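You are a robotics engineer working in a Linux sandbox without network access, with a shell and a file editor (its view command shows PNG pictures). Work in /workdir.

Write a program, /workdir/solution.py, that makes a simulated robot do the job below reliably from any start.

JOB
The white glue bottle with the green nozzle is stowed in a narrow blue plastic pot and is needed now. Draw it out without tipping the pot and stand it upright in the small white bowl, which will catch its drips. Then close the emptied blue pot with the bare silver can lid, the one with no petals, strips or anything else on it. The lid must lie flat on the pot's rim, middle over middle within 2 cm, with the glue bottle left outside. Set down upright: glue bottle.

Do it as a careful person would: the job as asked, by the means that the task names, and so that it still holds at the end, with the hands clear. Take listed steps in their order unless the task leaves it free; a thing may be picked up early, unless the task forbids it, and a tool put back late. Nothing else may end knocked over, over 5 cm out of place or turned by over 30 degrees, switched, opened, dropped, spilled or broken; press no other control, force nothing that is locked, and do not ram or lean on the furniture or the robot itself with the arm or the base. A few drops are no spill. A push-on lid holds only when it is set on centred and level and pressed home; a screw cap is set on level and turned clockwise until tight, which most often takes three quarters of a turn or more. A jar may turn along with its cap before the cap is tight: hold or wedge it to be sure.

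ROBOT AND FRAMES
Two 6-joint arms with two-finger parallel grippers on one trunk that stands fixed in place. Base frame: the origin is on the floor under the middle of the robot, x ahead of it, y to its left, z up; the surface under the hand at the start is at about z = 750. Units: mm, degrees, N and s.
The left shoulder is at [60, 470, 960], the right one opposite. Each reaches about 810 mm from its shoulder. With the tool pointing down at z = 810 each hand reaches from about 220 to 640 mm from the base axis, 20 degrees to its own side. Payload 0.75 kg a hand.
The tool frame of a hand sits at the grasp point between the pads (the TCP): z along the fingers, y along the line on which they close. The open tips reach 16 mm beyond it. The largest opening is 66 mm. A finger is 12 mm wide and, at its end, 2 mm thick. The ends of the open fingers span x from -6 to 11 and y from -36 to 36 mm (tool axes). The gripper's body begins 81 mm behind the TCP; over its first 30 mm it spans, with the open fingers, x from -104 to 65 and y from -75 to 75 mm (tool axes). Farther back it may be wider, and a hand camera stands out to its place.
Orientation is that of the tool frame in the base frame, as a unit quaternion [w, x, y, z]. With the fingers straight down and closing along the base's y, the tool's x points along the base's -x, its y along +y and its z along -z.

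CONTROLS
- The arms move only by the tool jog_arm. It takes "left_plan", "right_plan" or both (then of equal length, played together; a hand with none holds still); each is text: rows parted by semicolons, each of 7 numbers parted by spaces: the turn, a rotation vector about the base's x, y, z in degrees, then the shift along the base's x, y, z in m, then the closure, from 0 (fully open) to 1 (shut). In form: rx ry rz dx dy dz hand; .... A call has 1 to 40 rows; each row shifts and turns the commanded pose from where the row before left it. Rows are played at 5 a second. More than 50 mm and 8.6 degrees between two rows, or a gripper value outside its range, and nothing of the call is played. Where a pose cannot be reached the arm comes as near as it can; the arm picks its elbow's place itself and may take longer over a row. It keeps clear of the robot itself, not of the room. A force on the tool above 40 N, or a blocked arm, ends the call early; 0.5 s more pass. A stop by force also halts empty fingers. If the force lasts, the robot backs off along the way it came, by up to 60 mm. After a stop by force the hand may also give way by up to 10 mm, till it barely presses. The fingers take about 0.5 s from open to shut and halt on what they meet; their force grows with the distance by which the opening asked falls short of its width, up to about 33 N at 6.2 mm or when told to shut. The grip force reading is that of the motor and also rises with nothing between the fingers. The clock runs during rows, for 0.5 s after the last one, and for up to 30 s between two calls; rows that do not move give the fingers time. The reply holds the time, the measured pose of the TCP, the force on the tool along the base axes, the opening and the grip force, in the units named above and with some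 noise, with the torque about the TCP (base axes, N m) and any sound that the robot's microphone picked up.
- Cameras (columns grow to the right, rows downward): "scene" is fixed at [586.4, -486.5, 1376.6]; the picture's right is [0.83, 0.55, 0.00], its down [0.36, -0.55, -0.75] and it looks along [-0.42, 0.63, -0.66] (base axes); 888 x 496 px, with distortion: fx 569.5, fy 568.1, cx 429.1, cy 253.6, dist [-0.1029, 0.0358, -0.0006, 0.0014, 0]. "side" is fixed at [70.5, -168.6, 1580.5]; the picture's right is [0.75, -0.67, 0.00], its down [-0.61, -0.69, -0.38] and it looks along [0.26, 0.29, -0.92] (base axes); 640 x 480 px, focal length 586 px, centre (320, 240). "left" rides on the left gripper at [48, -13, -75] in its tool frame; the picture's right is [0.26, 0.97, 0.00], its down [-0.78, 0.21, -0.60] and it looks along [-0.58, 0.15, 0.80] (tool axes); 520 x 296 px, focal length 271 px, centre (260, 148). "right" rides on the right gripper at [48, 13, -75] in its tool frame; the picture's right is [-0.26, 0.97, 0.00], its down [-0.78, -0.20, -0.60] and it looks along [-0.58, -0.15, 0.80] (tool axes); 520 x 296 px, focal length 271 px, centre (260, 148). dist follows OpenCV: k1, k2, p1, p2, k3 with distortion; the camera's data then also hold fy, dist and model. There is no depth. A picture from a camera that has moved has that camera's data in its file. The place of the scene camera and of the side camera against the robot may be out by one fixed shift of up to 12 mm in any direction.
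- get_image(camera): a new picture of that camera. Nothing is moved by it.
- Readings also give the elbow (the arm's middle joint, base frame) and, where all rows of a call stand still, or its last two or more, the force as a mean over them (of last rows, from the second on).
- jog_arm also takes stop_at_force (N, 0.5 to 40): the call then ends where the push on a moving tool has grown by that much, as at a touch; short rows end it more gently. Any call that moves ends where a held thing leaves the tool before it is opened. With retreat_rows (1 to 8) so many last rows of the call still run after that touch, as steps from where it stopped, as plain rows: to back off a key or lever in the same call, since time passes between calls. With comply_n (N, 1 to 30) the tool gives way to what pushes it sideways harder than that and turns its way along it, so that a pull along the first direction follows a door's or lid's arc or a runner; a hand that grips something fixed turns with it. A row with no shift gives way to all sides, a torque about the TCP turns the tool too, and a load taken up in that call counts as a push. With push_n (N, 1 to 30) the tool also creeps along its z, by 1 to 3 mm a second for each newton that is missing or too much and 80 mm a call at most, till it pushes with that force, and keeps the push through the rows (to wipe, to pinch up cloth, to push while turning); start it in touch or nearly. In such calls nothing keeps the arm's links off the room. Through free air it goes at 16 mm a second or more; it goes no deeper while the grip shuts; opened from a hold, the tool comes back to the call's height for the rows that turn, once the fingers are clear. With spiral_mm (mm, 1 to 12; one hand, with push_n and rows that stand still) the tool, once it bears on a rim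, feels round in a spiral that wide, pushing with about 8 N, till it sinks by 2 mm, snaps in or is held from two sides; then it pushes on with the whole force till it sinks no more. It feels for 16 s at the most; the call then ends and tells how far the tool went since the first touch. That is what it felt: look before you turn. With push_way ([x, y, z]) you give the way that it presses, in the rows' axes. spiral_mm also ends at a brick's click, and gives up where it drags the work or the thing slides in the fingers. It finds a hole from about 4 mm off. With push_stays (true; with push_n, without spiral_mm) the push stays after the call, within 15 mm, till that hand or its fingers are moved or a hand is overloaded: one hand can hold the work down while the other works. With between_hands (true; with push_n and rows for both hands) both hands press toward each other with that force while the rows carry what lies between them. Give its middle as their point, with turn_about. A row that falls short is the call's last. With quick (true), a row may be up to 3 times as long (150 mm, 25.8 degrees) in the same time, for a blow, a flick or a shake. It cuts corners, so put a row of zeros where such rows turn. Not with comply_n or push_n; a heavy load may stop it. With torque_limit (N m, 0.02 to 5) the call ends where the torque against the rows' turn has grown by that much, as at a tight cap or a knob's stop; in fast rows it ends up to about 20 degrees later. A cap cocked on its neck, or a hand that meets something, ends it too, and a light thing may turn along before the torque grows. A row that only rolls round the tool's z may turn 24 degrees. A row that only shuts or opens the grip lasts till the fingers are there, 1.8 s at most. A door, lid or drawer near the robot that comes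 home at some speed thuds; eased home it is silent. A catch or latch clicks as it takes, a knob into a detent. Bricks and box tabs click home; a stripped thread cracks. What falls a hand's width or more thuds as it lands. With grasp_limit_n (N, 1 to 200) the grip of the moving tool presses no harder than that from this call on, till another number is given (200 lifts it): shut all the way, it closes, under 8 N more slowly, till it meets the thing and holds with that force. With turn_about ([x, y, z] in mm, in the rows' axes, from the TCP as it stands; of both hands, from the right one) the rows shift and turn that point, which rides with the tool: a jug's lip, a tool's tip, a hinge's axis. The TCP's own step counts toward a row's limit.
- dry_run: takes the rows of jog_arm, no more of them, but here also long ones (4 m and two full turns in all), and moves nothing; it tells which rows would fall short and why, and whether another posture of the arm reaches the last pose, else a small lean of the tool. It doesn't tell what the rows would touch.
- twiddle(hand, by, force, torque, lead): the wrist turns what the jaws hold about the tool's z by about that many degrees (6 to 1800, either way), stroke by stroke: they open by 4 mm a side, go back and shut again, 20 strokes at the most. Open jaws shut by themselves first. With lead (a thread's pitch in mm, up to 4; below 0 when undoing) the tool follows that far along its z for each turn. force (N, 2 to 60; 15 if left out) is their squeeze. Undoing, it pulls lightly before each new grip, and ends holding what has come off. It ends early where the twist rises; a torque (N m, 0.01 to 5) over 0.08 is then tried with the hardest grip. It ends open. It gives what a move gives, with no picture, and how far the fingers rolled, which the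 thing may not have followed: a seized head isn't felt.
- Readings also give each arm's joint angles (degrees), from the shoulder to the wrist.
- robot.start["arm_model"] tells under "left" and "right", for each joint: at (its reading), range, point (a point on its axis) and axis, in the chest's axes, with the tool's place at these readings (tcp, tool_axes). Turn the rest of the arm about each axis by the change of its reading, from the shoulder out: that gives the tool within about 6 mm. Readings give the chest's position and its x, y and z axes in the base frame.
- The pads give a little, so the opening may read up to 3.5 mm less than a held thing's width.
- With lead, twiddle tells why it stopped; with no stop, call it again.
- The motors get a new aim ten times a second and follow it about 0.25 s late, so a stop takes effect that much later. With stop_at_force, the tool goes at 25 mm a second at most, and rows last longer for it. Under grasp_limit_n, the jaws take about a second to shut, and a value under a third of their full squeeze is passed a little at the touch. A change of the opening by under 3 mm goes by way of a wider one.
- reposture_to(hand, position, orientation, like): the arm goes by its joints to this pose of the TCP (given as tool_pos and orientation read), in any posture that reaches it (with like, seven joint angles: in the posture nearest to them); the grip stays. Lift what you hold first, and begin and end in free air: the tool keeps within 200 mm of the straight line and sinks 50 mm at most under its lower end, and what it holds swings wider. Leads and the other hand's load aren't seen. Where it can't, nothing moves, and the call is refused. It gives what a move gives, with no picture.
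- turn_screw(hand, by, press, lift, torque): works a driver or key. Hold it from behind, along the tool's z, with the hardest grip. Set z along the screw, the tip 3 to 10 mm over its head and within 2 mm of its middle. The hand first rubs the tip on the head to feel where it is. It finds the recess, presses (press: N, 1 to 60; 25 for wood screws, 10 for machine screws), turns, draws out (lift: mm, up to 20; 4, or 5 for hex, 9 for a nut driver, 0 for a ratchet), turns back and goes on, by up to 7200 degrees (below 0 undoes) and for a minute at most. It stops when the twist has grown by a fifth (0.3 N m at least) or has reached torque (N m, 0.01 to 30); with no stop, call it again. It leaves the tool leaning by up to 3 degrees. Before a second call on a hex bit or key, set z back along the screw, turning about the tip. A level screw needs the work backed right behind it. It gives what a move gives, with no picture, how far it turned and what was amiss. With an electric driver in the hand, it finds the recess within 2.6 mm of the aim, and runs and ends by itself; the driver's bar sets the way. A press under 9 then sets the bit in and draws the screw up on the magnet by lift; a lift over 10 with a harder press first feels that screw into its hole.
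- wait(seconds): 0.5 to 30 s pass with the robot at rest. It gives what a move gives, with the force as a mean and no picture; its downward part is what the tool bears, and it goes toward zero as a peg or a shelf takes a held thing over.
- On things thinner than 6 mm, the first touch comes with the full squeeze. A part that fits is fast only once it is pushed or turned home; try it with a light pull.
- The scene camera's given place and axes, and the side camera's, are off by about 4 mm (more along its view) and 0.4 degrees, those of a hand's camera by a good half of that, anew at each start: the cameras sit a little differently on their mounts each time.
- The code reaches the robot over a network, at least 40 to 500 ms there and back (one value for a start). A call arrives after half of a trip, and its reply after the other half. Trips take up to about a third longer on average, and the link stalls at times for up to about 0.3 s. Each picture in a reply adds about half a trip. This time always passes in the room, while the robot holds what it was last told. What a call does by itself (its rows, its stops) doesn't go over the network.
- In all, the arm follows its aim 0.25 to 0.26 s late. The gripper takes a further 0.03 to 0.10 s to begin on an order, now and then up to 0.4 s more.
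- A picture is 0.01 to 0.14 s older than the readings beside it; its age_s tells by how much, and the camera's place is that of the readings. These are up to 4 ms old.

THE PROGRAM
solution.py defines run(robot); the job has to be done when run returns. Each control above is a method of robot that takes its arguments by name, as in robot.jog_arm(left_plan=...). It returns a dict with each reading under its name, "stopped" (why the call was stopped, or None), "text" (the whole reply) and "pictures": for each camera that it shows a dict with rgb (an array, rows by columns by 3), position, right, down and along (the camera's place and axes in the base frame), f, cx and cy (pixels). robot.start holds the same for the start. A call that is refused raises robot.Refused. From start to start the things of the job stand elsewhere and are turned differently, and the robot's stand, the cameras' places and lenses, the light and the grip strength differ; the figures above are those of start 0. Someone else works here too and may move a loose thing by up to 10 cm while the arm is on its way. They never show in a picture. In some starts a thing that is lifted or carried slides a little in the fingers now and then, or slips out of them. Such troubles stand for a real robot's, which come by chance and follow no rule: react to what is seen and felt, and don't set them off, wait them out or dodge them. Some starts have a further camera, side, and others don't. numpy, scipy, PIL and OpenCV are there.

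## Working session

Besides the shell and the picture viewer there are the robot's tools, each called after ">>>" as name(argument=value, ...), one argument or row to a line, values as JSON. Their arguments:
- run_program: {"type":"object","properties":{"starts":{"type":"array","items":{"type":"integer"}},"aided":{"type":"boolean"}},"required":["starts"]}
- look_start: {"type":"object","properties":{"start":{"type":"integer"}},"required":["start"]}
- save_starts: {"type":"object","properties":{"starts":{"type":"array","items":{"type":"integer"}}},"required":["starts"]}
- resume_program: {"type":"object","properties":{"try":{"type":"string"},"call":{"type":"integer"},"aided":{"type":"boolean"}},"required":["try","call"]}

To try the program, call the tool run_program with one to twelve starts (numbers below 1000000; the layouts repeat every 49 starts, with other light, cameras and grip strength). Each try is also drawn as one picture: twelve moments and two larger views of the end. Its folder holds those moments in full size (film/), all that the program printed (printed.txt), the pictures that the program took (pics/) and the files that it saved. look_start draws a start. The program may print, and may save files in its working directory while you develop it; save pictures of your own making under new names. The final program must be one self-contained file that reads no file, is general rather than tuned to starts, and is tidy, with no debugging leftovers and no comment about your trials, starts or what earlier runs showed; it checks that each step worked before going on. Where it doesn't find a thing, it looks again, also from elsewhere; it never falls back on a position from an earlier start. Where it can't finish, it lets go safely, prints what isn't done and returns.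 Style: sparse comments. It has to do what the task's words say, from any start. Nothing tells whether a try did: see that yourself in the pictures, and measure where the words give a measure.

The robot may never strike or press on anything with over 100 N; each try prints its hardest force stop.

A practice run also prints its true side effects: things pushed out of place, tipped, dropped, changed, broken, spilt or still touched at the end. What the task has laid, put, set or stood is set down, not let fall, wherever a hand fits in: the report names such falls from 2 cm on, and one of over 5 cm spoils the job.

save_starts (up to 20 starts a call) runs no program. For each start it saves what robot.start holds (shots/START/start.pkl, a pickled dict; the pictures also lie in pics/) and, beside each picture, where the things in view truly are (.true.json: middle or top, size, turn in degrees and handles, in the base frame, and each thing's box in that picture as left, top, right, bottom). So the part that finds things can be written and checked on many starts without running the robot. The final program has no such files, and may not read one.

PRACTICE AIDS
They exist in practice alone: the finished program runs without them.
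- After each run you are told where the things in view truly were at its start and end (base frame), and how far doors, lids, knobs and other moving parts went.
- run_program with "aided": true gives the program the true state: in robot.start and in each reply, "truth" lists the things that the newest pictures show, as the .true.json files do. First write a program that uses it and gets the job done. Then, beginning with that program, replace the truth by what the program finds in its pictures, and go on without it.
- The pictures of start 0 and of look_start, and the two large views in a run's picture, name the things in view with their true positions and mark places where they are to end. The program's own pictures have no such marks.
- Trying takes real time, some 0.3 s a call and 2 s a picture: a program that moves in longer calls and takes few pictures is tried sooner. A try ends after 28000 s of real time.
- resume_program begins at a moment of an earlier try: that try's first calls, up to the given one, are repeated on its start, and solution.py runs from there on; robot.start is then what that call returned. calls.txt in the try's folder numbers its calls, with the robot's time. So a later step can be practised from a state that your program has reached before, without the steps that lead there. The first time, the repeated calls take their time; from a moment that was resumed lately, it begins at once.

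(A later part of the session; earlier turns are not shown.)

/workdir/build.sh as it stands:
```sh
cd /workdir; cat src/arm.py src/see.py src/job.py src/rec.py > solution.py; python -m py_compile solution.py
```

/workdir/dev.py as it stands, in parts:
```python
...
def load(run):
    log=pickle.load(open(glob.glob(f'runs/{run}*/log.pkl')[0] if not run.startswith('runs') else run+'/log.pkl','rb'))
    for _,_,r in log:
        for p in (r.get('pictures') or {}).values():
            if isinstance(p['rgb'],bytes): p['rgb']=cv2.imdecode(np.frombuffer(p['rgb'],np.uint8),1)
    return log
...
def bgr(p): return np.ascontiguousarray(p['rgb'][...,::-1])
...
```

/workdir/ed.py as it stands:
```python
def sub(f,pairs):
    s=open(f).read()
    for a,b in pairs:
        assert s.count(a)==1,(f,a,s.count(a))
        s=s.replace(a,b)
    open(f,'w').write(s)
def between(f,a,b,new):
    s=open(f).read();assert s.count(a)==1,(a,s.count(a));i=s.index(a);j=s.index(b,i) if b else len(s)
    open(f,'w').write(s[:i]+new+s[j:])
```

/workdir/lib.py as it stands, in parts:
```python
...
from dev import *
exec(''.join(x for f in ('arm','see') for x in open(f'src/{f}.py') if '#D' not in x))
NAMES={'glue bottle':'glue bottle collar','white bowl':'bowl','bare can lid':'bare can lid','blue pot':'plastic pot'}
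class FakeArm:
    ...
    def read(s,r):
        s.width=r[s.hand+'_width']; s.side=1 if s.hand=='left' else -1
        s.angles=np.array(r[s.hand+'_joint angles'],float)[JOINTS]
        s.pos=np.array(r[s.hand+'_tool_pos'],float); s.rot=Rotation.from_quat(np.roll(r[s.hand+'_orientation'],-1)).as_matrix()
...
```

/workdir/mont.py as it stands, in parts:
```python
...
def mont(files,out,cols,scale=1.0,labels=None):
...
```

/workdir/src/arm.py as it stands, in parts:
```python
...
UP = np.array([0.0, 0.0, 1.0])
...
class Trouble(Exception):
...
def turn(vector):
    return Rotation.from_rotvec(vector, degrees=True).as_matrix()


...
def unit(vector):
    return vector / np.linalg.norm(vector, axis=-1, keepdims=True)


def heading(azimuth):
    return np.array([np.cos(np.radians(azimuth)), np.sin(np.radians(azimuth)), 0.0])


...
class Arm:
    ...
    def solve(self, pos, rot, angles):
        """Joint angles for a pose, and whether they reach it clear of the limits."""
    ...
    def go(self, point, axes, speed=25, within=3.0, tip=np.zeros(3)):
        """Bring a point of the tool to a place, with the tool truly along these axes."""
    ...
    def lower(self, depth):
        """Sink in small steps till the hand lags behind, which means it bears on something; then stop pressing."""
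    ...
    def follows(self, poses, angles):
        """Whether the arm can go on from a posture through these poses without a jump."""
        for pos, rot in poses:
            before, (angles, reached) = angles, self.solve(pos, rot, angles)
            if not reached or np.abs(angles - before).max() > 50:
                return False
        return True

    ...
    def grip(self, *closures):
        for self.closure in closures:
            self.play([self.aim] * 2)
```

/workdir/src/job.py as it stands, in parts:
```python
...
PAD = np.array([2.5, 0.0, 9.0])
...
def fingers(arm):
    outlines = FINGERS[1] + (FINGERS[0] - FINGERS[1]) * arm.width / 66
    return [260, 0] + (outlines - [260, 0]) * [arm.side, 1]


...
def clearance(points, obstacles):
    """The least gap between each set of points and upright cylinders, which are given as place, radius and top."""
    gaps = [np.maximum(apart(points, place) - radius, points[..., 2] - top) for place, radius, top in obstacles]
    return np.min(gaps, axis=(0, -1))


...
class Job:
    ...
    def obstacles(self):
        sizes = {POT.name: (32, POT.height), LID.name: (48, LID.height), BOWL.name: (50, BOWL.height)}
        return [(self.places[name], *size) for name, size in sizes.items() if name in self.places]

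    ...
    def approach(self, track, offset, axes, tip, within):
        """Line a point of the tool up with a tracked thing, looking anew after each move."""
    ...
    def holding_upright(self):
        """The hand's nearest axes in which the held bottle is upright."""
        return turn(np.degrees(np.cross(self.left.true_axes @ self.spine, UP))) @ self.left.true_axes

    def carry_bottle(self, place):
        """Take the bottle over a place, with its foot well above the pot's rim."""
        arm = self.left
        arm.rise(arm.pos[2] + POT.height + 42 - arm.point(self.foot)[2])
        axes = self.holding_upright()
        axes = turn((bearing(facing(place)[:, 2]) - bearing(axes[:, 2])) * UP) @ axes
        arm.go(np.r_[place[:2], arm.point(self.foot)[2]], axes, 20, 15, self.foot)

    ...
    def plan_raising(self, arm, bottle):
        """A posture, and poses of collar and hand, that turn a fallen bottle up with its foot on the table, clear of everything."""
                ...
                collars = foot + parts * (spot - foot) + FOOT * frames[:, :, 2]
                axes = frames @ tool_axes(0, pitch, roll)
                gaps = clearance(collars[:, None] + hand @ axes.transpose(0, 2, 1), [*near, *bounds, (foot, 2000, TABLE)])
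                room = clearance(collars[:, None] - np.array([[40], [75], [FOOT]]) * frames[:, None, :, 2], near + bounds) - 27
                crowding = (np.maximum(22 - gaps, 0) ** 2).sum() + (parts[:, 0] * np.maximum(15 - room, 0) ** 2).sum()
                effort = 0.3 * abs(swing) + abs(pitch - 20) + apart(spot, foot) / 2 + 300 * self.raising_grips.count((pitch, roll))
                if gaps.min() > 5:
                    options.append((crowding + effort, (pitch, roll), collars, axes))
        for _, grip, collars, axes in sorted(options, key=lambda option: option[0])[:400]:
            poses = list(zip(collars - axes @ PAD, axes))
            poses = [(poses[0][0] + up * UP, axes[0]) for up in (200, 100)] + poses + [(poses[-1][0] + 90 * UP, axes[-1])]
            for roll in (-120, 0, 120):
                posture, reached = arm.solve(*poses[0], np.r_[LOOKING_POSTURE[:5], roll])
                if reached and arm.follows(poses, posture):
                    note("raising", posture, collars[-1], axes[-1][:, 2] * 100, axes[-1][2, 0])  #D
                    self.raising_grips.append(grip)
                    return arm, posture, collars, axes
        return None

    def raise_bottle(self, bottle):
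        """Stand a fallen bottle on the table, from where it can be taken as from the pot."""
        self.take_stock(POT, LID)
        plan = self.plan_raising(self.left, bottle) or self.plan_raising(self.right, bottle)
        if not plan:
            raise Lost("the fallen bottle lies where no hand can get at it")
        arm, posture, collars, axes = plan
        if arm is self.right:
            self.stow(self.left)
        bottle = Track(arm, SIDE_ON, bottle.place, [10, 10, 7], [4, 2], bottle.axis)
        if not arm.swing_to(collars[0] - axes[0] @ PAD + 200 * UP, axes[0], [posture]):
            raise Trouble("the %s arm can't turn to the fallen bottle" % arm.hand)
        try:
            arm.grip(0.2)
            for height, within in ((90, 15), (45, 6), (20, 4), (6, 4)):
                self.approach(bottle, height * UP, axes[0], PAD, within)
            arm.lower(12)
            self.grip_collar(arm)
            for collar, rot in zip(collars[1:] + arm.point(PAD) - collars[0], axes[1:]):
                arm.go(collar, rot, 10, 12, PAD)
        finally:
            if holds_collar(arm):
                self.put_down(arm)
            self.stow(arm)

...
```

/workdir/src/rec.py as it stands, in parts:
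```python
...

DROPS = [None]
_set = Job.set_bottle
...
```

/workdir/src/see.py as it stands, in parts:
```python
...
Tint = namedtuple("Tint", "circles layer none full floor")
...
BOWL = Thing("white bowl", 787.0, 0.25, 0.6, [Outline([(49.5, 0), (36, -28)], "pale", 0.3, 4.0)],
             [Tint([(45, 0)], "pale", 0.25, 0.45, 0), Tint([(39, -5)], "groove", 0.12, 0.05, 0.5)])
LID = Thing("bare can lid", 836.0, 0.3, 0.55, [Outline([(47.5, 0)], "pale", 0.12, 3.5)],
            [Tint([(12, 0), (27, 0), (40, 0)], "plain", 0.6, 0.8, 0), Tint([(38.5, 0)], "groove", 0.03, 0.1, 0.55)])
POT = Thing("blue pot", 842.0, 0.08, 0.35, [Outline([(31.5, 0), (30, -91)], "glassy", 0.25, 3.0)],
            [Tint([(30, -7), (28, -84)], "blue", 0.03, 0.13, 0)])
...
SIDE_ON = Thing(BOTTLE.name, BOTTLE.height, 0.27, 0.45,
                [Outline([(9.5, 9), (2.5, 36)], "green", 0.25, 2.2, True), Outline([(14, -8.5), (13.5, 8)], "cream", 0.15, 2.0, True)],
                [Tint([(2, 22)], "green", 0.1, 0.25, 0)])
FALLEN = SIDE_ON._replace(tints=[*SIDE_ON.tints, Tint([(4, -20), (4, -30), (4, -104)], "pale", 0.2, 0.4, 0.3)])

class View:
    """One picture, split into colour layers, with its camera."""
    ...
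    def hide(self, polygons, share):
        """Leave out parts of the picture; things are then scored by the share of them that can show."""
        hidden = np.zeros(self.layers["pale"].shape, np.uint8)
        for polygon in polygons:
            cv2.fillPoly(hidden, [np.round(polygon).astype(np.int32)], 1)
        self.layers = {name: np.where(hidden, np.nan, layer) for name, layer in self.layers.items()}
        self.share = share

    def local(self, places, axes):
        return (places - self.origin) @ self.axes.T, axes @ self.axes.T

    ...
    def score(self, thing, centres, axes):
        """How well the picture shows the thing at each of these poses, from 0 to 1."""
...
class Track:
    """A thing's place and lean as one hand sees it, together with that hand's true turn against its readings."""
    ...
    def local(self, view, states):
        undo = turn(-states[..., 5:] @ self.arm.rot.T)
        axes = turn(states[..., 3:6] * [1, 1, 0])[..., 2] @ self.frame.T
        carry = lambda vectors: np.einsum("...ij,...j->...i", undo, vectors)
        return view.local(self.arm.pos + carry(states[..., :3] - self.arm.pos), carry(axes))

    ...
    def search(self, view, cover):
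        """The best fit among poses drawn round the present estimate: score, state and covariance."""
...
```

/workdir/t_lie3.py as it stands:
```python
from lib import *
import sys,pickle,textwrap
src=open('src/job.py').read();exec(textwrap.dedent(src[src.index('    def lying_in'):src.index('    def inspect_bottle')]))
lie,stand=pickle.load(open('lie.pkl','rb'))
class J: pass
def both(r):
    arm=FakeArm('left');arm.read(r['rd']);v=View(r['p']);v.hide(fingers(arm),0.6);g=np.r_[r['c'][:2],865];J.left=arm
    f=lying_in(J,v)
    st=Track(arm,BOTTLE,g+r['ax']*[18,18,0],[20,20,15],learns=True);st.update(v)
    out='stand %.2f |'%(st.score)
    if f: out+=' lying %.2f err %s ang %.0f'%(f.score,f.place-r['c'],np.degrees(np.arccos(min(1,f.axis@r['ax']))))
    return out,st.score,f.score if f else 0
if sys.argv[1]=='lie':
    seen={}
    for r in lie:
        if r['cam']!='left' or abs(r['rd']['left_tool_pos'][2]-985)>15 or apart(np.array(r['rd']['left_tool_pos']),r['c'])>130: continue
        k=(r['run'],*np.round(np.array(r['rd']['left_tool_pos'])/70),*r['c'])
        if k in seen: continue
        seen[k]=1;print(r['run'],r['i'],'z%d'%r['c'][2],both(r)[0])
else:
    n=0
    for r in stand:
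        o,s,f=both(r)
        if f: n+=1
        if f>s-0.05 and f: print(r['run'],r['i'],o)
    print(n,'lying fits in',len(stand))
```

```bash
cd /workdir; grep -v " pose \|see left white\|miss\|hold" runs/037_start44/notes.txt | sed -n '/forced/,$p' | cut -c1-130 | head -48; echo; sed -n '/forced/,$p' runs/037_start29/notes.txt | grep -v "see left white\|miss" | cut -c1-130 | head -50
```

```text
#31 TROUBLE forced drop 0.56
#40   see left glue bottle 0.70 [327.9 -60.6 766.7   1.2   0.1   0.2   2.1  -1.1] way 0
#40   see left glue bottle 0.00 [471.5  42.6 867.2  -0.    0.    0.3   2.2  -1. ] way 0
#42   see left glue bottle 0.80 [325.9 -60.7 767.    0.4  -0.    0.2   2.1  -1.1] way 0
#42   see left glue bottle 0.29 [321.6 -75.4 848.3   0.   -0.    0.    2.3  -1.2] way 0
#46 survey blue pot [470.  40. 842.] 1.48
#46 survey blue pot [ 450. -352.  842.] 0.15
#46 survey bare can lid [ 382. -160.  836.] 1.36
#46 raising [56.6 13.6 90.6  1.3 55.9 -3.6] [445.6 -28.5 871. ] [ 93.1  12.5 -34.2] 0.9396926207859085
#51   see right glue bottle 0.00 [327.3 -61.6 767.2   0.    0.   -0.3  -0.    0.1] way 363
#53 TROUBLE the glue bottle was lost from sight
#60   see left glue bottle 0.80 [330.4 -58.6 766.8   1.4  -0.    1.    1.4  -0.1] way 0
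#60   see left glue bottle 0.29 [327.1 -68.8 844.9   0.    0.    1.    1.3  -0. ] way 0
#62   see left glue bottle 0.81 [330.8 -58.6 766.8   1.   -0.    1.    1.4  -0.1] way 0
#62   see left glue bottle 0.28 [325.4 -72.9 846.8   0.   -0.    0.8   1.6  -0.2] way 0
#66 survey blue pot [470.  40. 842.] 1.38
#66 survey blue pot [ 450. -352.  842.] 0.15
#66 survey bare can lid [ 382. -160.  836.] 1.36
#66 raising [56.6 24.5 71.8  0.2 78.7 -2.5] [388.  -53.5 871. ] [98.9 12.1 -8.7] 0.9961946980917455
#71   see right glue bottle 0.00 [332.6 -57.7 767.7   0.   -0.1  -0.2   0.1   0. ] way 366
#73 TROUBLE the glue bottle was lost from sight
#80   see left glue bottle 0.82 [332.5 -57.8 766.6   0.8   0.    1.4   1.2   0.2] way 0
#80   see left glue bottle 0.30 [327.7 -67.7 845.2   0.   -0.    1.1   1.3  -0. ] way 0
#82   see left glue bottle 0.81 [332.3 -58.4 766.8   1.   -0.    1.4   1.2   0.2] way 0
#82   see left glue bottle 0.30 [327.  -72.6 847.5   0.   -0.    1.2   1.4   0. ] way 0
#86 survey blue pot [470.  40. 842.] 1.43
#86 survey blue pot [ 450. -352.  842.] 0.15
#86 survey bare can lid [ 382. -160.  836.] 1.35
#86 raising [56.1 14.6 89.1  1.2 56.3 -3.4] [389.5 -53.2 871. ] [ 93.3  11.4 -34.2] 0.9396926207859085
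#91   see right glue bottle 0.00 [333.5 -59.1 767.    0.    0.   -0.2  -0.    0.1] way 366
#93 TROUBLE the glue bottle was lost from sight
#100   see left glue bottle 0.80 [334.  -58.6 766.7   0.8   0.    1.9   1.2   0.2] way 0
#100   see left glue bottle 0.31 [327.7 -69.  845.7   0.   -0.    1.    1.5  -0.4] way 0
#102   see left glue bottle 0.81 [334.1 -58.6 767.    0.9  -0.    1.9   1.2   0.2] way 0
#102   see left glue bottle 0.31 [328.8 -73.2 845.4   0.   -0.    1.6   1.4   0. ] way 0
#106 survey blue pot [470.  40. 842.] 1.40
#106 survey blue pot [ 450. -352.  842.] 0.15
#106 survey bare can lid [ 382. -160.  836.] 1.33
#106 raising [56.3 24.9 71.1  0.2 79.  -2.9] [391.2 -53.4 871. ] [98.9 12.3 -8.7] 0.9961946980917454
#111   see right glue bottle 0.00 [333.9 -58.1 767.3  -0.2  -0.1   0.1  -0.1   0.1] way 366
#113 TROUBLE the glue bottle was lost from sight
#120   see left glue bottle 0.83 [335.7 -57.7 766.8   0.8   0.    2.3   1.1   0.4] way 0
#120   see left glue bottle 0.30 [330.1 -67.7 846.8   0.   -0.    2.    1.    0.3] way 0
#122   see left glue bottle 0.81 [335.7 -57.7 766.7   0.5  -0.    2.3   1.1   0.4] way 0
#122   see left glue bottle 0.30 [330.4 -71.7 846.4   0.   -0.    2.    1.3   0.3] way 0
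#126 survey blue pot [470.  40. 842.] 1.31
#126 survey blue pot [ 450. -352.  842.] 0.15
#126 survey bare can lid [ 382. -164.  836.] 1.35

#31 TROUBLE forced drop 0.32
#40 pose 0.49 [385.5 188.3 766. ] [-66.9  74.3   0. ]
#40   see left glue bottle 0.30 [377.7 181.  767.5   0.8  -0.   -2.2  -0.   -1.4] way 0
#40   see left glue bottle 0.00 [523.2  90.4 863.9  -0.   -0.   -2.2  -0.1  -1.5] way 0
#40 guess glue bottle [522.  92. 865.] failed
#44 pose 0.50 [365.1 201.3 766. ] [-66.9  74.3   0. ]
#44 pose 0.39 [386.7 190.5 766. ] [-66.9  74.3   0. ]
#44 pose 0.74 [389.1 183.3 766. ] [-66.9  74.3   0. ]
#46 pose 0.33 [389.7 182.3 766. ] [-66.9  74.3   0. ]
#46   see left glue bottle 0.21 [381.  178.  768.1   0.7  -0.1  -2.2  -0.   -1.4] way 0
#46   see left glue bottle 0.21 [378.3 190.8 839.6  -0.   -0.   -2.    0.4  -1.4] way 0
#46 guess glue bottle [389.1 183.3 766. ] failed
#48   see left glue bottle 0.19 [371.2 195.2 839.3   0.   -0.   -2.5  -0.2  -1.7] way 0
#48 guess glue bottle [365.1 201.3 766. ] failed
#50 pose 0.36 [389.3 182.4 766. ] [-66.9  74.3   0. ]
#50   see left glue bottle 0.22 [380.8 177.9 768.1   1.   -0.1  -2.2  -0.   -1.4] way 0
#50   see left glue bottle 0.21 [376.6 192.6 839.9  -0.   -0.   -2.3   0.1  -1.5] way 0
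#50 guess glue bottle [386.7 190.5 766. ] failed
#54 pose 0.46 [364.7 202.1 766. ] [-66.9  74.3   0. ]
#54 pose 0.49 [389.2 186.6 766. ] [-66.9  74.3   0. ]
#54 pose 0.29 [393.1 204.8 766. ] [-50.  -86.6   0. ]
#56 pose 0.39 [389.6 182.6 766. ] [-66.9  74.3   0. ]
#56   see left glue bottle 0.24 [380.6 178.1 768.2   1.3  -0.1  -2.2  -0.   -1.4] way 0
#56   see left glue bottle 0.23 [377.9 191.4 840.   -0.   -0.   -2.1   0.2  -1.4] way 0
#56 guess glue bottle [389.2 186.6 766. ] failed
#58   see left glue bottle 0.20 [371.1 195.6 838.9   0.   -0.   -2.4  -0.2  -1.6] way 0
#58 guess glue bottle [364.7 202.1 766. ] failed
#60 pose 0.29 [360.4 203.1 766. ] [ 91.4 -40.7   0. ]
#60   see left glue bottle 0.23 [353.6 199.  766.    1.6  -0.   -2.2  -0.   -1.5] way 0
#60   see left glue bottle 0.24 [378.4 196.5 839.7   0.   -0.   -2.1  -0.1  -1.4] way 0
#60 guess glue bottle [393.1 204.8 766. ] failed
#64 pose 0.50 [364.6 201.7 766. ] [-66.9  74.3   0. ]
#64 pose 0.62 [388.9 186.5 766. ] [-66.9  74.3   0. ]
#66 pose 0.32 [389.5 182.5 766. ] [-66.9  74.3   0. ]
#66   see left glue bottle 0.32 [384.9 173.4 766.8  -5.6  -0.   -2.2  -0.   -1.4] way 0
#66   see left glue bottle 0.21 [377.6 191.4 840.5  -0.   -0.   -2.2   0.2  -1.5] way 0
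#66 guess glue bottle [388.9 186.5 766. ] failed
#68 pose 0.30 [385.7 211.1 766. ] [-30.9 -95.1   0. ]
#68   see left glue bottle 0.26 [378.8 204.3 766.1   8.1   0.   -2.2  -0.   -1.5] way 0
#68   see left glue bottle 0.19 [370.7 195.3 837.7   0.   -0.   -2.5  -0.2  -1.7] way 0
#68 guess glue bottle [364.6 201.7 766. ] failed
#72 pose 0.46 [364.6 202.2 766. ] [-66.9  74.3   0. ]
#72 pose 0.54 [389.3 186.6 766. ] [-66.9  74.3   0. ]
#72 pose 0.32 [388.9 184.8 766. ] [-66.9  74.3   0. ]
#74 pose 0.35 [389.9 182.6 766. ] [-66.9  74.3   0. ]
#74   see left glue bottle 0.20 [381.1 178.1 768.1   0.9  -0.1  -2.2  -0.   -1.4] way 0
#74   see left glue bottle 0.22 [378.1 191.4 839.   -0.   -0.   -2.2   0.2  -1.4] way 0
#74 guess glue bottle [389.3 186.6 766. ] failed
#76 pose 0.29 [385.2 211.5 766. ] [-30.9 -95.1   0. ]
#76   see left glue bottle 0.25 [378.6 204.3 766.1   8.6   0.   -2.2  -0.   -1.5] way 0
```

```bash
cd /workdir; grep raising runs/037_start44/notes.txt | cut -c1-110 | tail -7;  python - <<'EOF'
from lib import *
ims=[];labs=[]
log=load('runs/037_start44')
for i in (42,51,71): ims.append(bgr(log[i][2]['pictures'][log[i][1]['camera']]));labs.append('44 %d'%i)
log=load('runs/037_start29')
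for i in (40,46,66): ims.append(bgr(log[i][2]['pictures'][log[i][1]['camera']]));labs.append('29 %d'%i)
mont(ims,'v/a.png',3,1,labs)
EOF
```

```text
#126 raising [55.7 15.1 88.5  1.5 56.5 -4.4] [392.1 -52.1 871. ] [ 93.2  12.2 -34.2] 0.9396926207859085
#146 raising [56.1 25.2 70.7  0.3 79.2 -3.4] [392.  -52.4 871. ] [98.8 12.9 -8.7] 0.9961946980917455
#166 raising [55.8 15.1 88.5  1.5 56.5 -4.2] [391.6 -51.8 871. ] [ 93.2  12.1 -34.2] 0.9396926207859085
#186 raising [56.3 25.4 70.4  0.3 79.2 -3.9] [390.5 -50.2 871. ] [98.6 14.  -8.7] 0.9961946980917455
#206 raising [55.8 15.1 88.4  1.9 56.6 -5.4] [389.7 -50.4 871. ] [ 93.   13.6 -34.2] 0.9396926207859085
#226 raising [56.3 25.5 70.2  0.3 79.3 -4.1] [390.1 -49.7 871. ] [98.6 14.3 -8.7] 0.9961946980917454
#246 raising [55.7 15.5 87.9  1.6 56.7 -4.7] [392.7 -49.8 871. ] [ 93.1  12.6 -34.2] 0.9396926207859085
```

View /workdir/v/a.png

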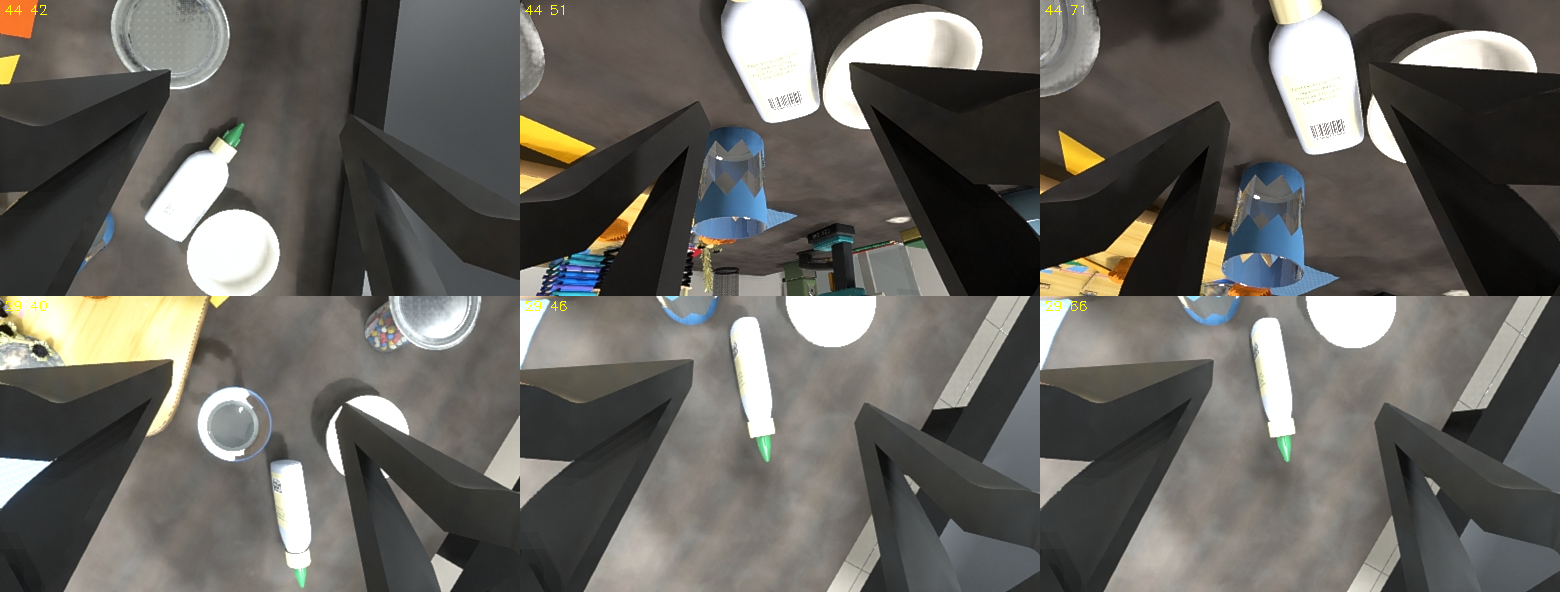

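```bash
cd /workdir; cat > t_lie2.py <<'EOF'
from lib import *
log=load('runs/037_start29');i=46
rd=log[i-1][2];arm=FakeArm('left');arm.read(rd);p=log[i][2]['pictures']['left'];v=View(p);v.hide(fingers(arm),0.6);arm.skew=np.array([-2.2,0,-1.4])
F=FALLEN._replace(tints=[]);c0=np.array([382,181,777.]);ax=unit(c0-[417,141,776])
tr=Track(arm,F,c0,[6,6,3],[2,2],ax);sc,st,cv=tr.search(v,tr.cover);c,a=tr.local(v,st[None])
print('outl',*['%.2f'%v.score(F._replace(outlines=[o]),c,a)[0] for o in [*F.outlines,F.outlines[1]._replace(layer='pale',step=0.2)]],'tints',*['%.2f'%(v.score(F._replace(tints=[t]),c,a)[0]/sc) for t in FALLEN.tints],st-np.r_[c0,0,0,0,0,0])
x,y=245,140
print((v.layers['green'][130:170:3,238:256:2]*100).round())
print(p['rgb'][150,246],p['rgb'][150,280],p['rgb'][132,242])
EOF
python t_lie2.py
```

```text
outl 0.77 0.70 0.84 tints 0.33 1.00 [ 0.5 -1.1  0.9  0.1 -0.4 -1.8 -0.3 -1.3]
[[ 0.  0.  0.  0.  0.  0.  0.  0.  0.]
 [ 0.  0.  0.  0.  0.  0.  0.  0.  1.]
 [ 0.  0.  0.  0.  0.  0.  0.  0. -1.]
 [ 0.  1.  1.  7. 15. 17. 11.  1. -1.]
 [32. 34. 24. 27. 32. 35. 23.  3. -2.]
 [32. 34. 19. 20. 30. 35. 24.  5. -3.]
 [24. 34. 25. 16. 26. 34. 27.  7. -4.]
 [18. 31. 30. 10. 12. 31. 25.  6. -3.]
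 [ 6. 23. 33. 18.  6. 28. 22.  3. -3.]
 [-0. 10. 27. 28. 11. 27. 18.  1. -2.]
 [-1.  1. 16. 28. 24. 27. 16. -0. -2.]
 [-3. -3.  6. 21. 26. 23. 12. -1. -3.]
 [-3. -3. -3.  5. 14. 12.  2. -3. -3.]
 [-3. -3. -3. -3. -3. -2. -2. -2. -3.]]
[157 245 194] [147 144 139] [255 255 255]
```

```bash
cd /workdir; python - <<'EOF'
from ed import *
sub('src/see.py',[('[Tint([(2, 22)], "green", 0.1, 0.25, 0)]','[Tint([(2, 24), (5, 20)], "green", 0.02, 0.14, 0)]')])
sub('src/job.py',[('self.approach(bottle, height * UP, axes[0], PAD, within)','self.approach(bottle, -back * axes[0][:, 2], axes[0], PAD, within)'),
('for height, within in ((90, 15), (45, 6), (20, 4), (6, 4)):','for back, within in ((90, 15), (45, 6), (20, 4), (6, 4)):')])
EOF
python t_lie2.py | head -1; (python t_lie3.py lie > /tmp/l.txt & python t_lie3.py st > /tmp/r.txt; wait); awk '{print $1,$5,$8,$10,$11,$12,$13}' /tmp/l.txt | tr '\n' ';'; echo; cut -c1-45 /tmp/r.txt; sed -i 's/^DROPS = \[None\]/DROPS = []/' src/rec.py; sh build.sh; grep -n "jog_arm\|get_image" runs/037_start44/calls.txt | sed -n '29,33p';
```

```text
outl 0.77 0.70 0.84 tints 0.85 1.00 [ 0.5 -1.1  0.9  0.1 -0.4 -1.8 -0.3 -1.3]
012_start3 0.18 0.76 [2. 0.8 2.9] ang;012_start4 0.36 0.75 [ 2.4 -4.9 -8.7];012_start4 0.37 0.73 [-0.2 -4. -8.9] ang;015_start3 0.28 0.72 [ 2.9 -0.5 2.9];017_start24 0.28 0.76 [-5.5 -8.8 3.5] ang;022_start28 0.30 0.89 [-3.4 8.8 22.3] ang;022_start28 0.27 0.81 [3.8 3.5 3.4] ang;022_start28 0.28 0.82 [3.8 4.1 3.4] ang;022_start29 0.27 0.86 [8.5 3.9 3.1] ang;022_start29 0.24 0.86 [9.1 2.3 3.4] ang;022_start29 0.41 0.80 [8.6 0.5 2.4] ang;022_start29 0.29 0.79 [ 8.7 -2.9 2.3];022_start29 0.17 0.69 [ 7.6 -9.3 2.1];023_start32 0.30 0.78 [13.3 0.8 2. ];023_start32 0.24 0.81 [18.3 -7.3 3. ];023_start33 0.26 0.72 [ 0.8 -5.8 4.4];023_start33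 0.23 0.73 [-3. -8.9 3.9] ang;023_start33 0.21 0.79 [-0.6 -3.8 3.2] ang;023_start33 0.22 0.73 [-3.9 -9.2 4.1] ang;023_start33 0.29 0.78 [-0.1 -5.5 2.5] ang;023_start33 0.25 0.72 [ -4.2 -10. 3.9];023_start33 0.24 0.73 [-3.2 -9.1 4. ];023_start33 0.24 0.74 [-4.3 -8.9 3.9] ang;025_start44 0.23 0.82 [-1.7 7.8 -9.6] ang;025_start44 0.31 0.85 [ 1.3 8.3 -8.3];025_start47 0.36 0.78 [10.4 -2.8 2.6] ang;025_start47 0.30 0.76 [ 12.4 -12. 4.;032_start1006 0.33 0.75 [ 4.3 -3.4 3.2];032_start1006 0.30 0.75 [ 2.1 -1.3 3.1];
023_start31 12 stand 0.61 | lying 0.60 err [ 
024_start35 13 stand 0.54 | lying 0.60 err [ 
024_start38 12 stand 0.58 | lying 0.54 err [ 
024_start39 12 stand 0.59 | lying 0.58 err [-
024_start41 12 stand 0.54 | lying 0.53 err [ 
025_start45 45 stand 0.58 | lying 0.53 err [ 
028_start101 12 stand 0.60 | lying 0.57 err [
028_start111 12 stand 0.53 | lying 0.49 err [
028_start48 12 stand 0.51 | lying 0.53 err [-
029_start111 12 stand 0.51 | lying 0.47 err [
031_start1011 12 stand 0.62 | lying 0.59 err 
52 lying fits in 136
31:31 56.5 s jog_arm
32:32 58.7 s jog_arm
33:33 60.3 s jog_arm
34:34 62.5 s jog_arm
35:35 62.5 s get_image
```

```bash
cd /workdir; python - <<'EOF'
from ed import *
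sub('src/see.py',[('FALLEN = SIDE_ON._replace(tints=','FALLEN = SIDE_ON._replace(proof=0.55, tints=')])
EOF
sh build.sh; grep -n "^DROPS" solution.py
```

```text
1110:DROPS = []
```

>>> resume_program(
  try="037_start44",
  call=33,
  aided=true,
)

```text
start 44: the program ran to its end; ended at 82 s after 13 calls; force stops 0; side effects: glue bottle tipped; bead bowl tipped; bead bowl was pushed out of place; glue bottle was dropped, not set down; picture: runs/038_start44/film.png
truly, at the start (base frame, mm): glue bottle middle [470.0, 40.0, 812.0], turned -90.0 degrees; bead bowl top [326.0, 46.0, 757.0], turned -126.0 degrees; bare can lid middle [380.0, -160.0, 836.0], turned -90.0 degrees; plastic pot middle [470.0, 40.0, 796.0], turned -90.0 degrees; bead jar middle [380.0, -160.0, 792.0], turned -90.0 degrees; glue nozzle middle [470.0, 40.0, 883.0], turned to 180.0 degrees (shut 0.0, open 180.0); glue bottle collar middle [470.0, 40.0, 865.0], turned -90.0 degrees; paper sheet middle [570.0, -270.0, 751.0]; bowl middle [326.0, 46.0, 769.0], turned -126.0 degrees; paper sheet middle [583.0, -99.0, 750.0]; can lid with two petals middle [659.0, -169.0, 791.0], turned -90.0 degrees; hot glue stick middle [531.0, 388.0, 884.0], slid to 0.0 (shut 0.0, open 44.0); ruler middle [685.0, -254.0, 791.0], turned -121.0 degrees; paper petal middle [694.0, -144.0, 801.0]; paper petal middle [703.0, -166.0, 802.0]; glue gun switch middle [571.0, 395.0, 907.0], slid to 0.0 (shut 0.0, open 12.0)
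truly, at the end (base frame, mm): glue bottle middle [368.0, 32.0, 769.0], turned -62.0 degrees; bead bowl top [308.0, -8.0, 784.0], turned -59.0 degrees; bare can lid middle [380.0, -160.0, 836.0], turned -90.0 degrees; plastic pot middle [497.0, 16.0, 796.0], turned -70.0 degrees; hot glue stick middle [531.0, 388.0, 884.0], slid to 0.0 (shut 0.0, open 44.0); glue gun switch middle [571.0, 395.0, 907.0], slid to 0.0 (shut 0.0, open 12.0); paper rose middle [601.0, 120.0, 802.0], turned -90.0 degrees; paper scrap middle [624.0, 150.0, 790.0]; glue gun middle [621.0, 404.0, 838.0], turned 10.0 degrees; tassel stand middle [672.0, 117.0, 838.0], turned -90.0 degrees; paper scrap middle [642.0, 125.0, 790.0]; glue nozzle middle [431.0, 66.0, 763.0], turned to 180.0 degrees (shut 0.0, open 180.0); glue bottle collar middle [415.0, 57.0, 764.0], turned -62.0 degrees; wiping cloth middle [649.0, 203.0, 751.0]; bead jar middle [380.0, -160.0, 792.0], turned -90.0 degrees; paper scrap middle [718.0, 156.0, 790.0]
truly, parts that move: glue nozzle turns from 0 (shut) to 180 (open) degrees: 180 at the start, 180 to 180 on the way, 180 at the end; hot glue stick slides from 0 (shut) to 44 (open) mm: 0 at the start, 0 to 0 on the way, 0 at the end; glue gun switch slides from 0 (shut) to 12 (open) mm: 0 at the start, 0 to 0 on the way, 0 at the end
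Not done: standing the glue bottle in the bowl and closing the pot with the lid (the white bowl can't be found).
```

>>> resume_program(
  try="037_start29",
  call=33,
  aided=true,
)

```text
start 29: the program ran to its end; ended at 98 s after 14 calls; force stops 0; side effects: glue bottle tipped; glue bottle was dropped, not set down; picture: runs/039_start29/film.png
truly, at the start (base frame, mm): glue bottle middle [520.0, 90.0, 812.0], turned -90.0 degrees; bead bowl top [388.0, 24.0, 757.0], turned 49.0 degrees; bare can lid middle [430.0, -110.0, 836.0], turned -90.0 degrees; plastic pot middle [520.0, 90.0, 796.0], turned -90.0 degrees; bead jar middle [430.0, -110.0, 792.0], turned -90.0 degrees; glue nozzle middle [520.0, 90.0, 883.0], turned to 180.0 degrees (shut 0.0, open 180.0); glue bottle collar middle [520.0, 90.0, 865.0], turned -90.0 degrees; bowl middle [388.0, 24.0, 769.0], turned 49.0 degrees; paper sheet middle [620.0, -220.0, 751.0]; paper rose middle [651.0, 170.0, 802.0], turned -90.0 degrees; paper sheet middle [633.0, -49.0, 750.0]; hot glue stick middle [581.0, 438.0, 884.0], slid to 0.0 (shut 0.0, open 44.0); paper scrap middle [674.0, 200.0, 790.0]; can lid with two petals middle [709.0, -119.0, 791.0], turned -90.0 degrees; paper scrap middle [692.0, 175.0, 790.0]; tassel stand middle [722.0, 167.0, 838.0], turned -90.0 degrees
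truly, at the end (base frame, mm): glue bottle middle [302.0, 83.0, 764.0], turned 42.0 degrees; bead bowl top [385.0, 8.0, 757.0], turned 71.0 degrees; bare can lid middle [430.0, -110.0, 836.0], turned -90.0 degrees; plastic pot middle [520.0, 89.0, 796.0], turned -90.0 degrees; bowl middle [385.0, 8.0, 769.0], turned 71.0 degrees; bead jar middle [430.0, -110.0, 792.0], turned -90.0 degrees; glue bottle collar middle [267.0, 122.0, 764.0], turned 42.0 degrees; glue nozzle middle [255.0, 136.0, 764.0], turned to 180.0 degrees (shut 0.0, open 180.0); paper rose middle [651.0, 170.0, 802.0], turned -90.0 degrees; paper sheet middle [633.0, -49.0, 750.0]; paper scrap middle [674.0, 200.0, 790.0]; paper rose middle [716.0, 46.0, 801.0], turned -90.0 degrees; tassel stand middle [722.0, 167.0, 838.0], turned -90.0 degrees; paper scrap middle [692.0, 175.0, 790.0]; pencil middle [747.0, 10.0, 793.0], turned 68.0 degrees; can lid with two petals middle [709.0, -119.0, 791.0], turned -90.0 degrees
truly, parts that move: glue nozzle turns from 0 (shut) to 180 (open) degrees: 180 at the start, 180 to 180 on the way, 180 at the end; hot glue stick slides from 0 (shut) to 44 (open) mm: 0 at the start, 0 to 0 on the way, 0 at the end
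Not done: standing the glue bottle in the bowl and closing the pot with the lid (the fallen bottle lies where no hand can get at it).
```

```bash
cd /workdir; tail -12 runs/039_start29/notes.txt | cut -c1-120; cat > t_raise3.py <<'EOF'
import pickle,time,sys
src=''.join(x for f in ('arm','see','job') for x in open(f'src/{f}.py') if '#D' not in x)
src=src.replace("        for _, grip, collars, axes in sorted(options","        print('options',len(options),{g:sum(o[1]==g for o in options) for g in {o[1] for o in options}})\n        for _, grip, collars, axes in sorted(options")
src=src.replace("                if reached and arm.follows(poses, posture):","                if reached: WHY.append((grip,why(arm,poses,posture)))\n                else: WHY.append((grip,'first'))\n                if reached and arm.follows(poses, posture):")
exec(src)
WHY=[]
def why(arm,poses,angles):
    for k,(pos,rot) in enumerate(poses):
        before,(angles,reached)=angles,arm.solve(pos,rot,angles)
        if not reached:
            room=np.minimum(angles-arm.limits[:,0],arm.limits[:,1]-angles);return 'pose%d j%d'%(k,room.argmin()) if room.min()<=3 else 'pose%d far'%k
        if np.abs(angles-before).max()>50: return 'pose%d jump'%k
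    return 'ok'
np.set_printoptions(precision=0,suppress=True,linewidth=200)
class R: start=pickle.load(open('runs/039_start29/log.pkl','rb'))[0][2]
class B: pass
job=Job(R);pot=np.array([520,90,842.]);job.places={POT.name:pot,BOWL.name:np.array([385,8,787.]),LID.name:pot+[-90,-200,-6]}
b=B();b.axis=heading(132);b.place=np.array([267,122,766.])
from collections import Counter
for arm in (job.left,job.right):
    WHY.clear();p=job.plan_raising(arm,b);print(arm.hand,bool(p),Counter(WHY).most_common(12))
EOF
python t_raise3.py
```

```text
#10   see left glue bottle 0.31 [319.4  29.5 766.    5.5  -0.   -0.4  -0.6  -0.6] way 0
#10   see left glue bottle 0.29 [310.2 103.1 766.5  -2.3  -0.1  -0.5  -0.6  -0.6] way 0
#10   see left glue bottle 0.27 [268.6 131.9 844.7  -0.   -0.   -0.3  -0.4  -0.5] way 0
#12 pose 0.47 [332.2  83.7 844.4] [-70.1 -50.9  50. ]
#12 pose 0.38 [355.5  54.5 766. ] [-91.4 -40.7   0. ]
#12 pose 0.28 [317.8  99.1 766. ] [-50.  -86.6   0. ]
#12 pose 0.89 [274.1 119.8 766. ] [-66.9  74.3   0. ]
#12   see left glue bottle 0.78 [271.7 121.8 767.5   0.4  -0.   -0.5  -0.6  -0.6] way 0
#12   see left glue bottle 0.49 [330.8  85.2 841.7  -3.4  -0.6  -0.5  -0.6  -0.6] way 0
#12   see left glue bottle 0.42 [358.3  65.3 765.6  -9.   -0.   -0.5  -0.6  -0.6] way 0
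#12   see left glue bottle 0.27 [321.  108.4 765.9   5.6   0.   -0.5  -0.6  -0.6] way 0
#12   see left glue bottle 0.30 [263.3 135.9 843.   -0.   -0.   -0.6  -0.6  -0.7] way 0
options 387 {(-10, 0): 63, (20, 180): 94, (5, 0): 146, (5, 180): 84}
left True [(((-10, 0), 'ok'), 1)]
options 413 {(-10, 0): 65, (20, 180): 121, (5, 0): 143, (5, 180): 84}
right False [(((5, 0), 'first'), 423), (((20, 180), 'first'), 342), (((5, 180), 'first'), 249), (((-10, 0), 'first'), 186)]
```

```bash
cd /workdir; cat >> src/rec.py <<'EOF'

LAYS = [1]
_set2 = Job.set_bottle
def _laying(self, place):
    if LAYS:
        LAYS.pop(); arm = self.left; seed = int(abs(self.robot.start['left_tool_pos'][0]) * 10); rng = np.random.default_rng(seed)
        right = seed % 2
        while True:
            spot = np.array([rng.uniform(260, 430), rng.uniform(-60, 60) if right else rng.uniform(-40, 220), 0]); az = rng.uniform(-170, -60) if right else rng.uniform(0, 360)
            line = spot + np.outer([0, 40, 80, 120, 165], heading(az)) + 764 * UP
            if clearance(line[None], self.obstacles())[0] > 42 and line[:, 0].min() > 225 and line[:, 0].max() < self.places[POT.name][0] + 20: break
        if right:
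            _plan = Job.plan_raising
            Job.plan_raising = lambda job, a, b: (_plan(job, job.right, b) or _plan(job, job.left, b)) if a is job.left else None
        self.carry_bottle(spot)
        axes = turn(26 * np.cross(UP, heading(az))) @ self.holding_upright()
        arm.go(spot + 790 * UP, self.holding_upright(), 15, 10, self.foot)
        arm.go(spot + 775 * UP, axes, 15, 10, self.foot)
        arm.lower(30); arm.grip(0.3, 0, 0, 0)
        raise Trouble('forced lay %s az %.0f right %d' % (spot, az, right))
    _set2(self, place)
Job.set_bottle = _laying
EOF
sh build.sh
```

```text
(no output)
```

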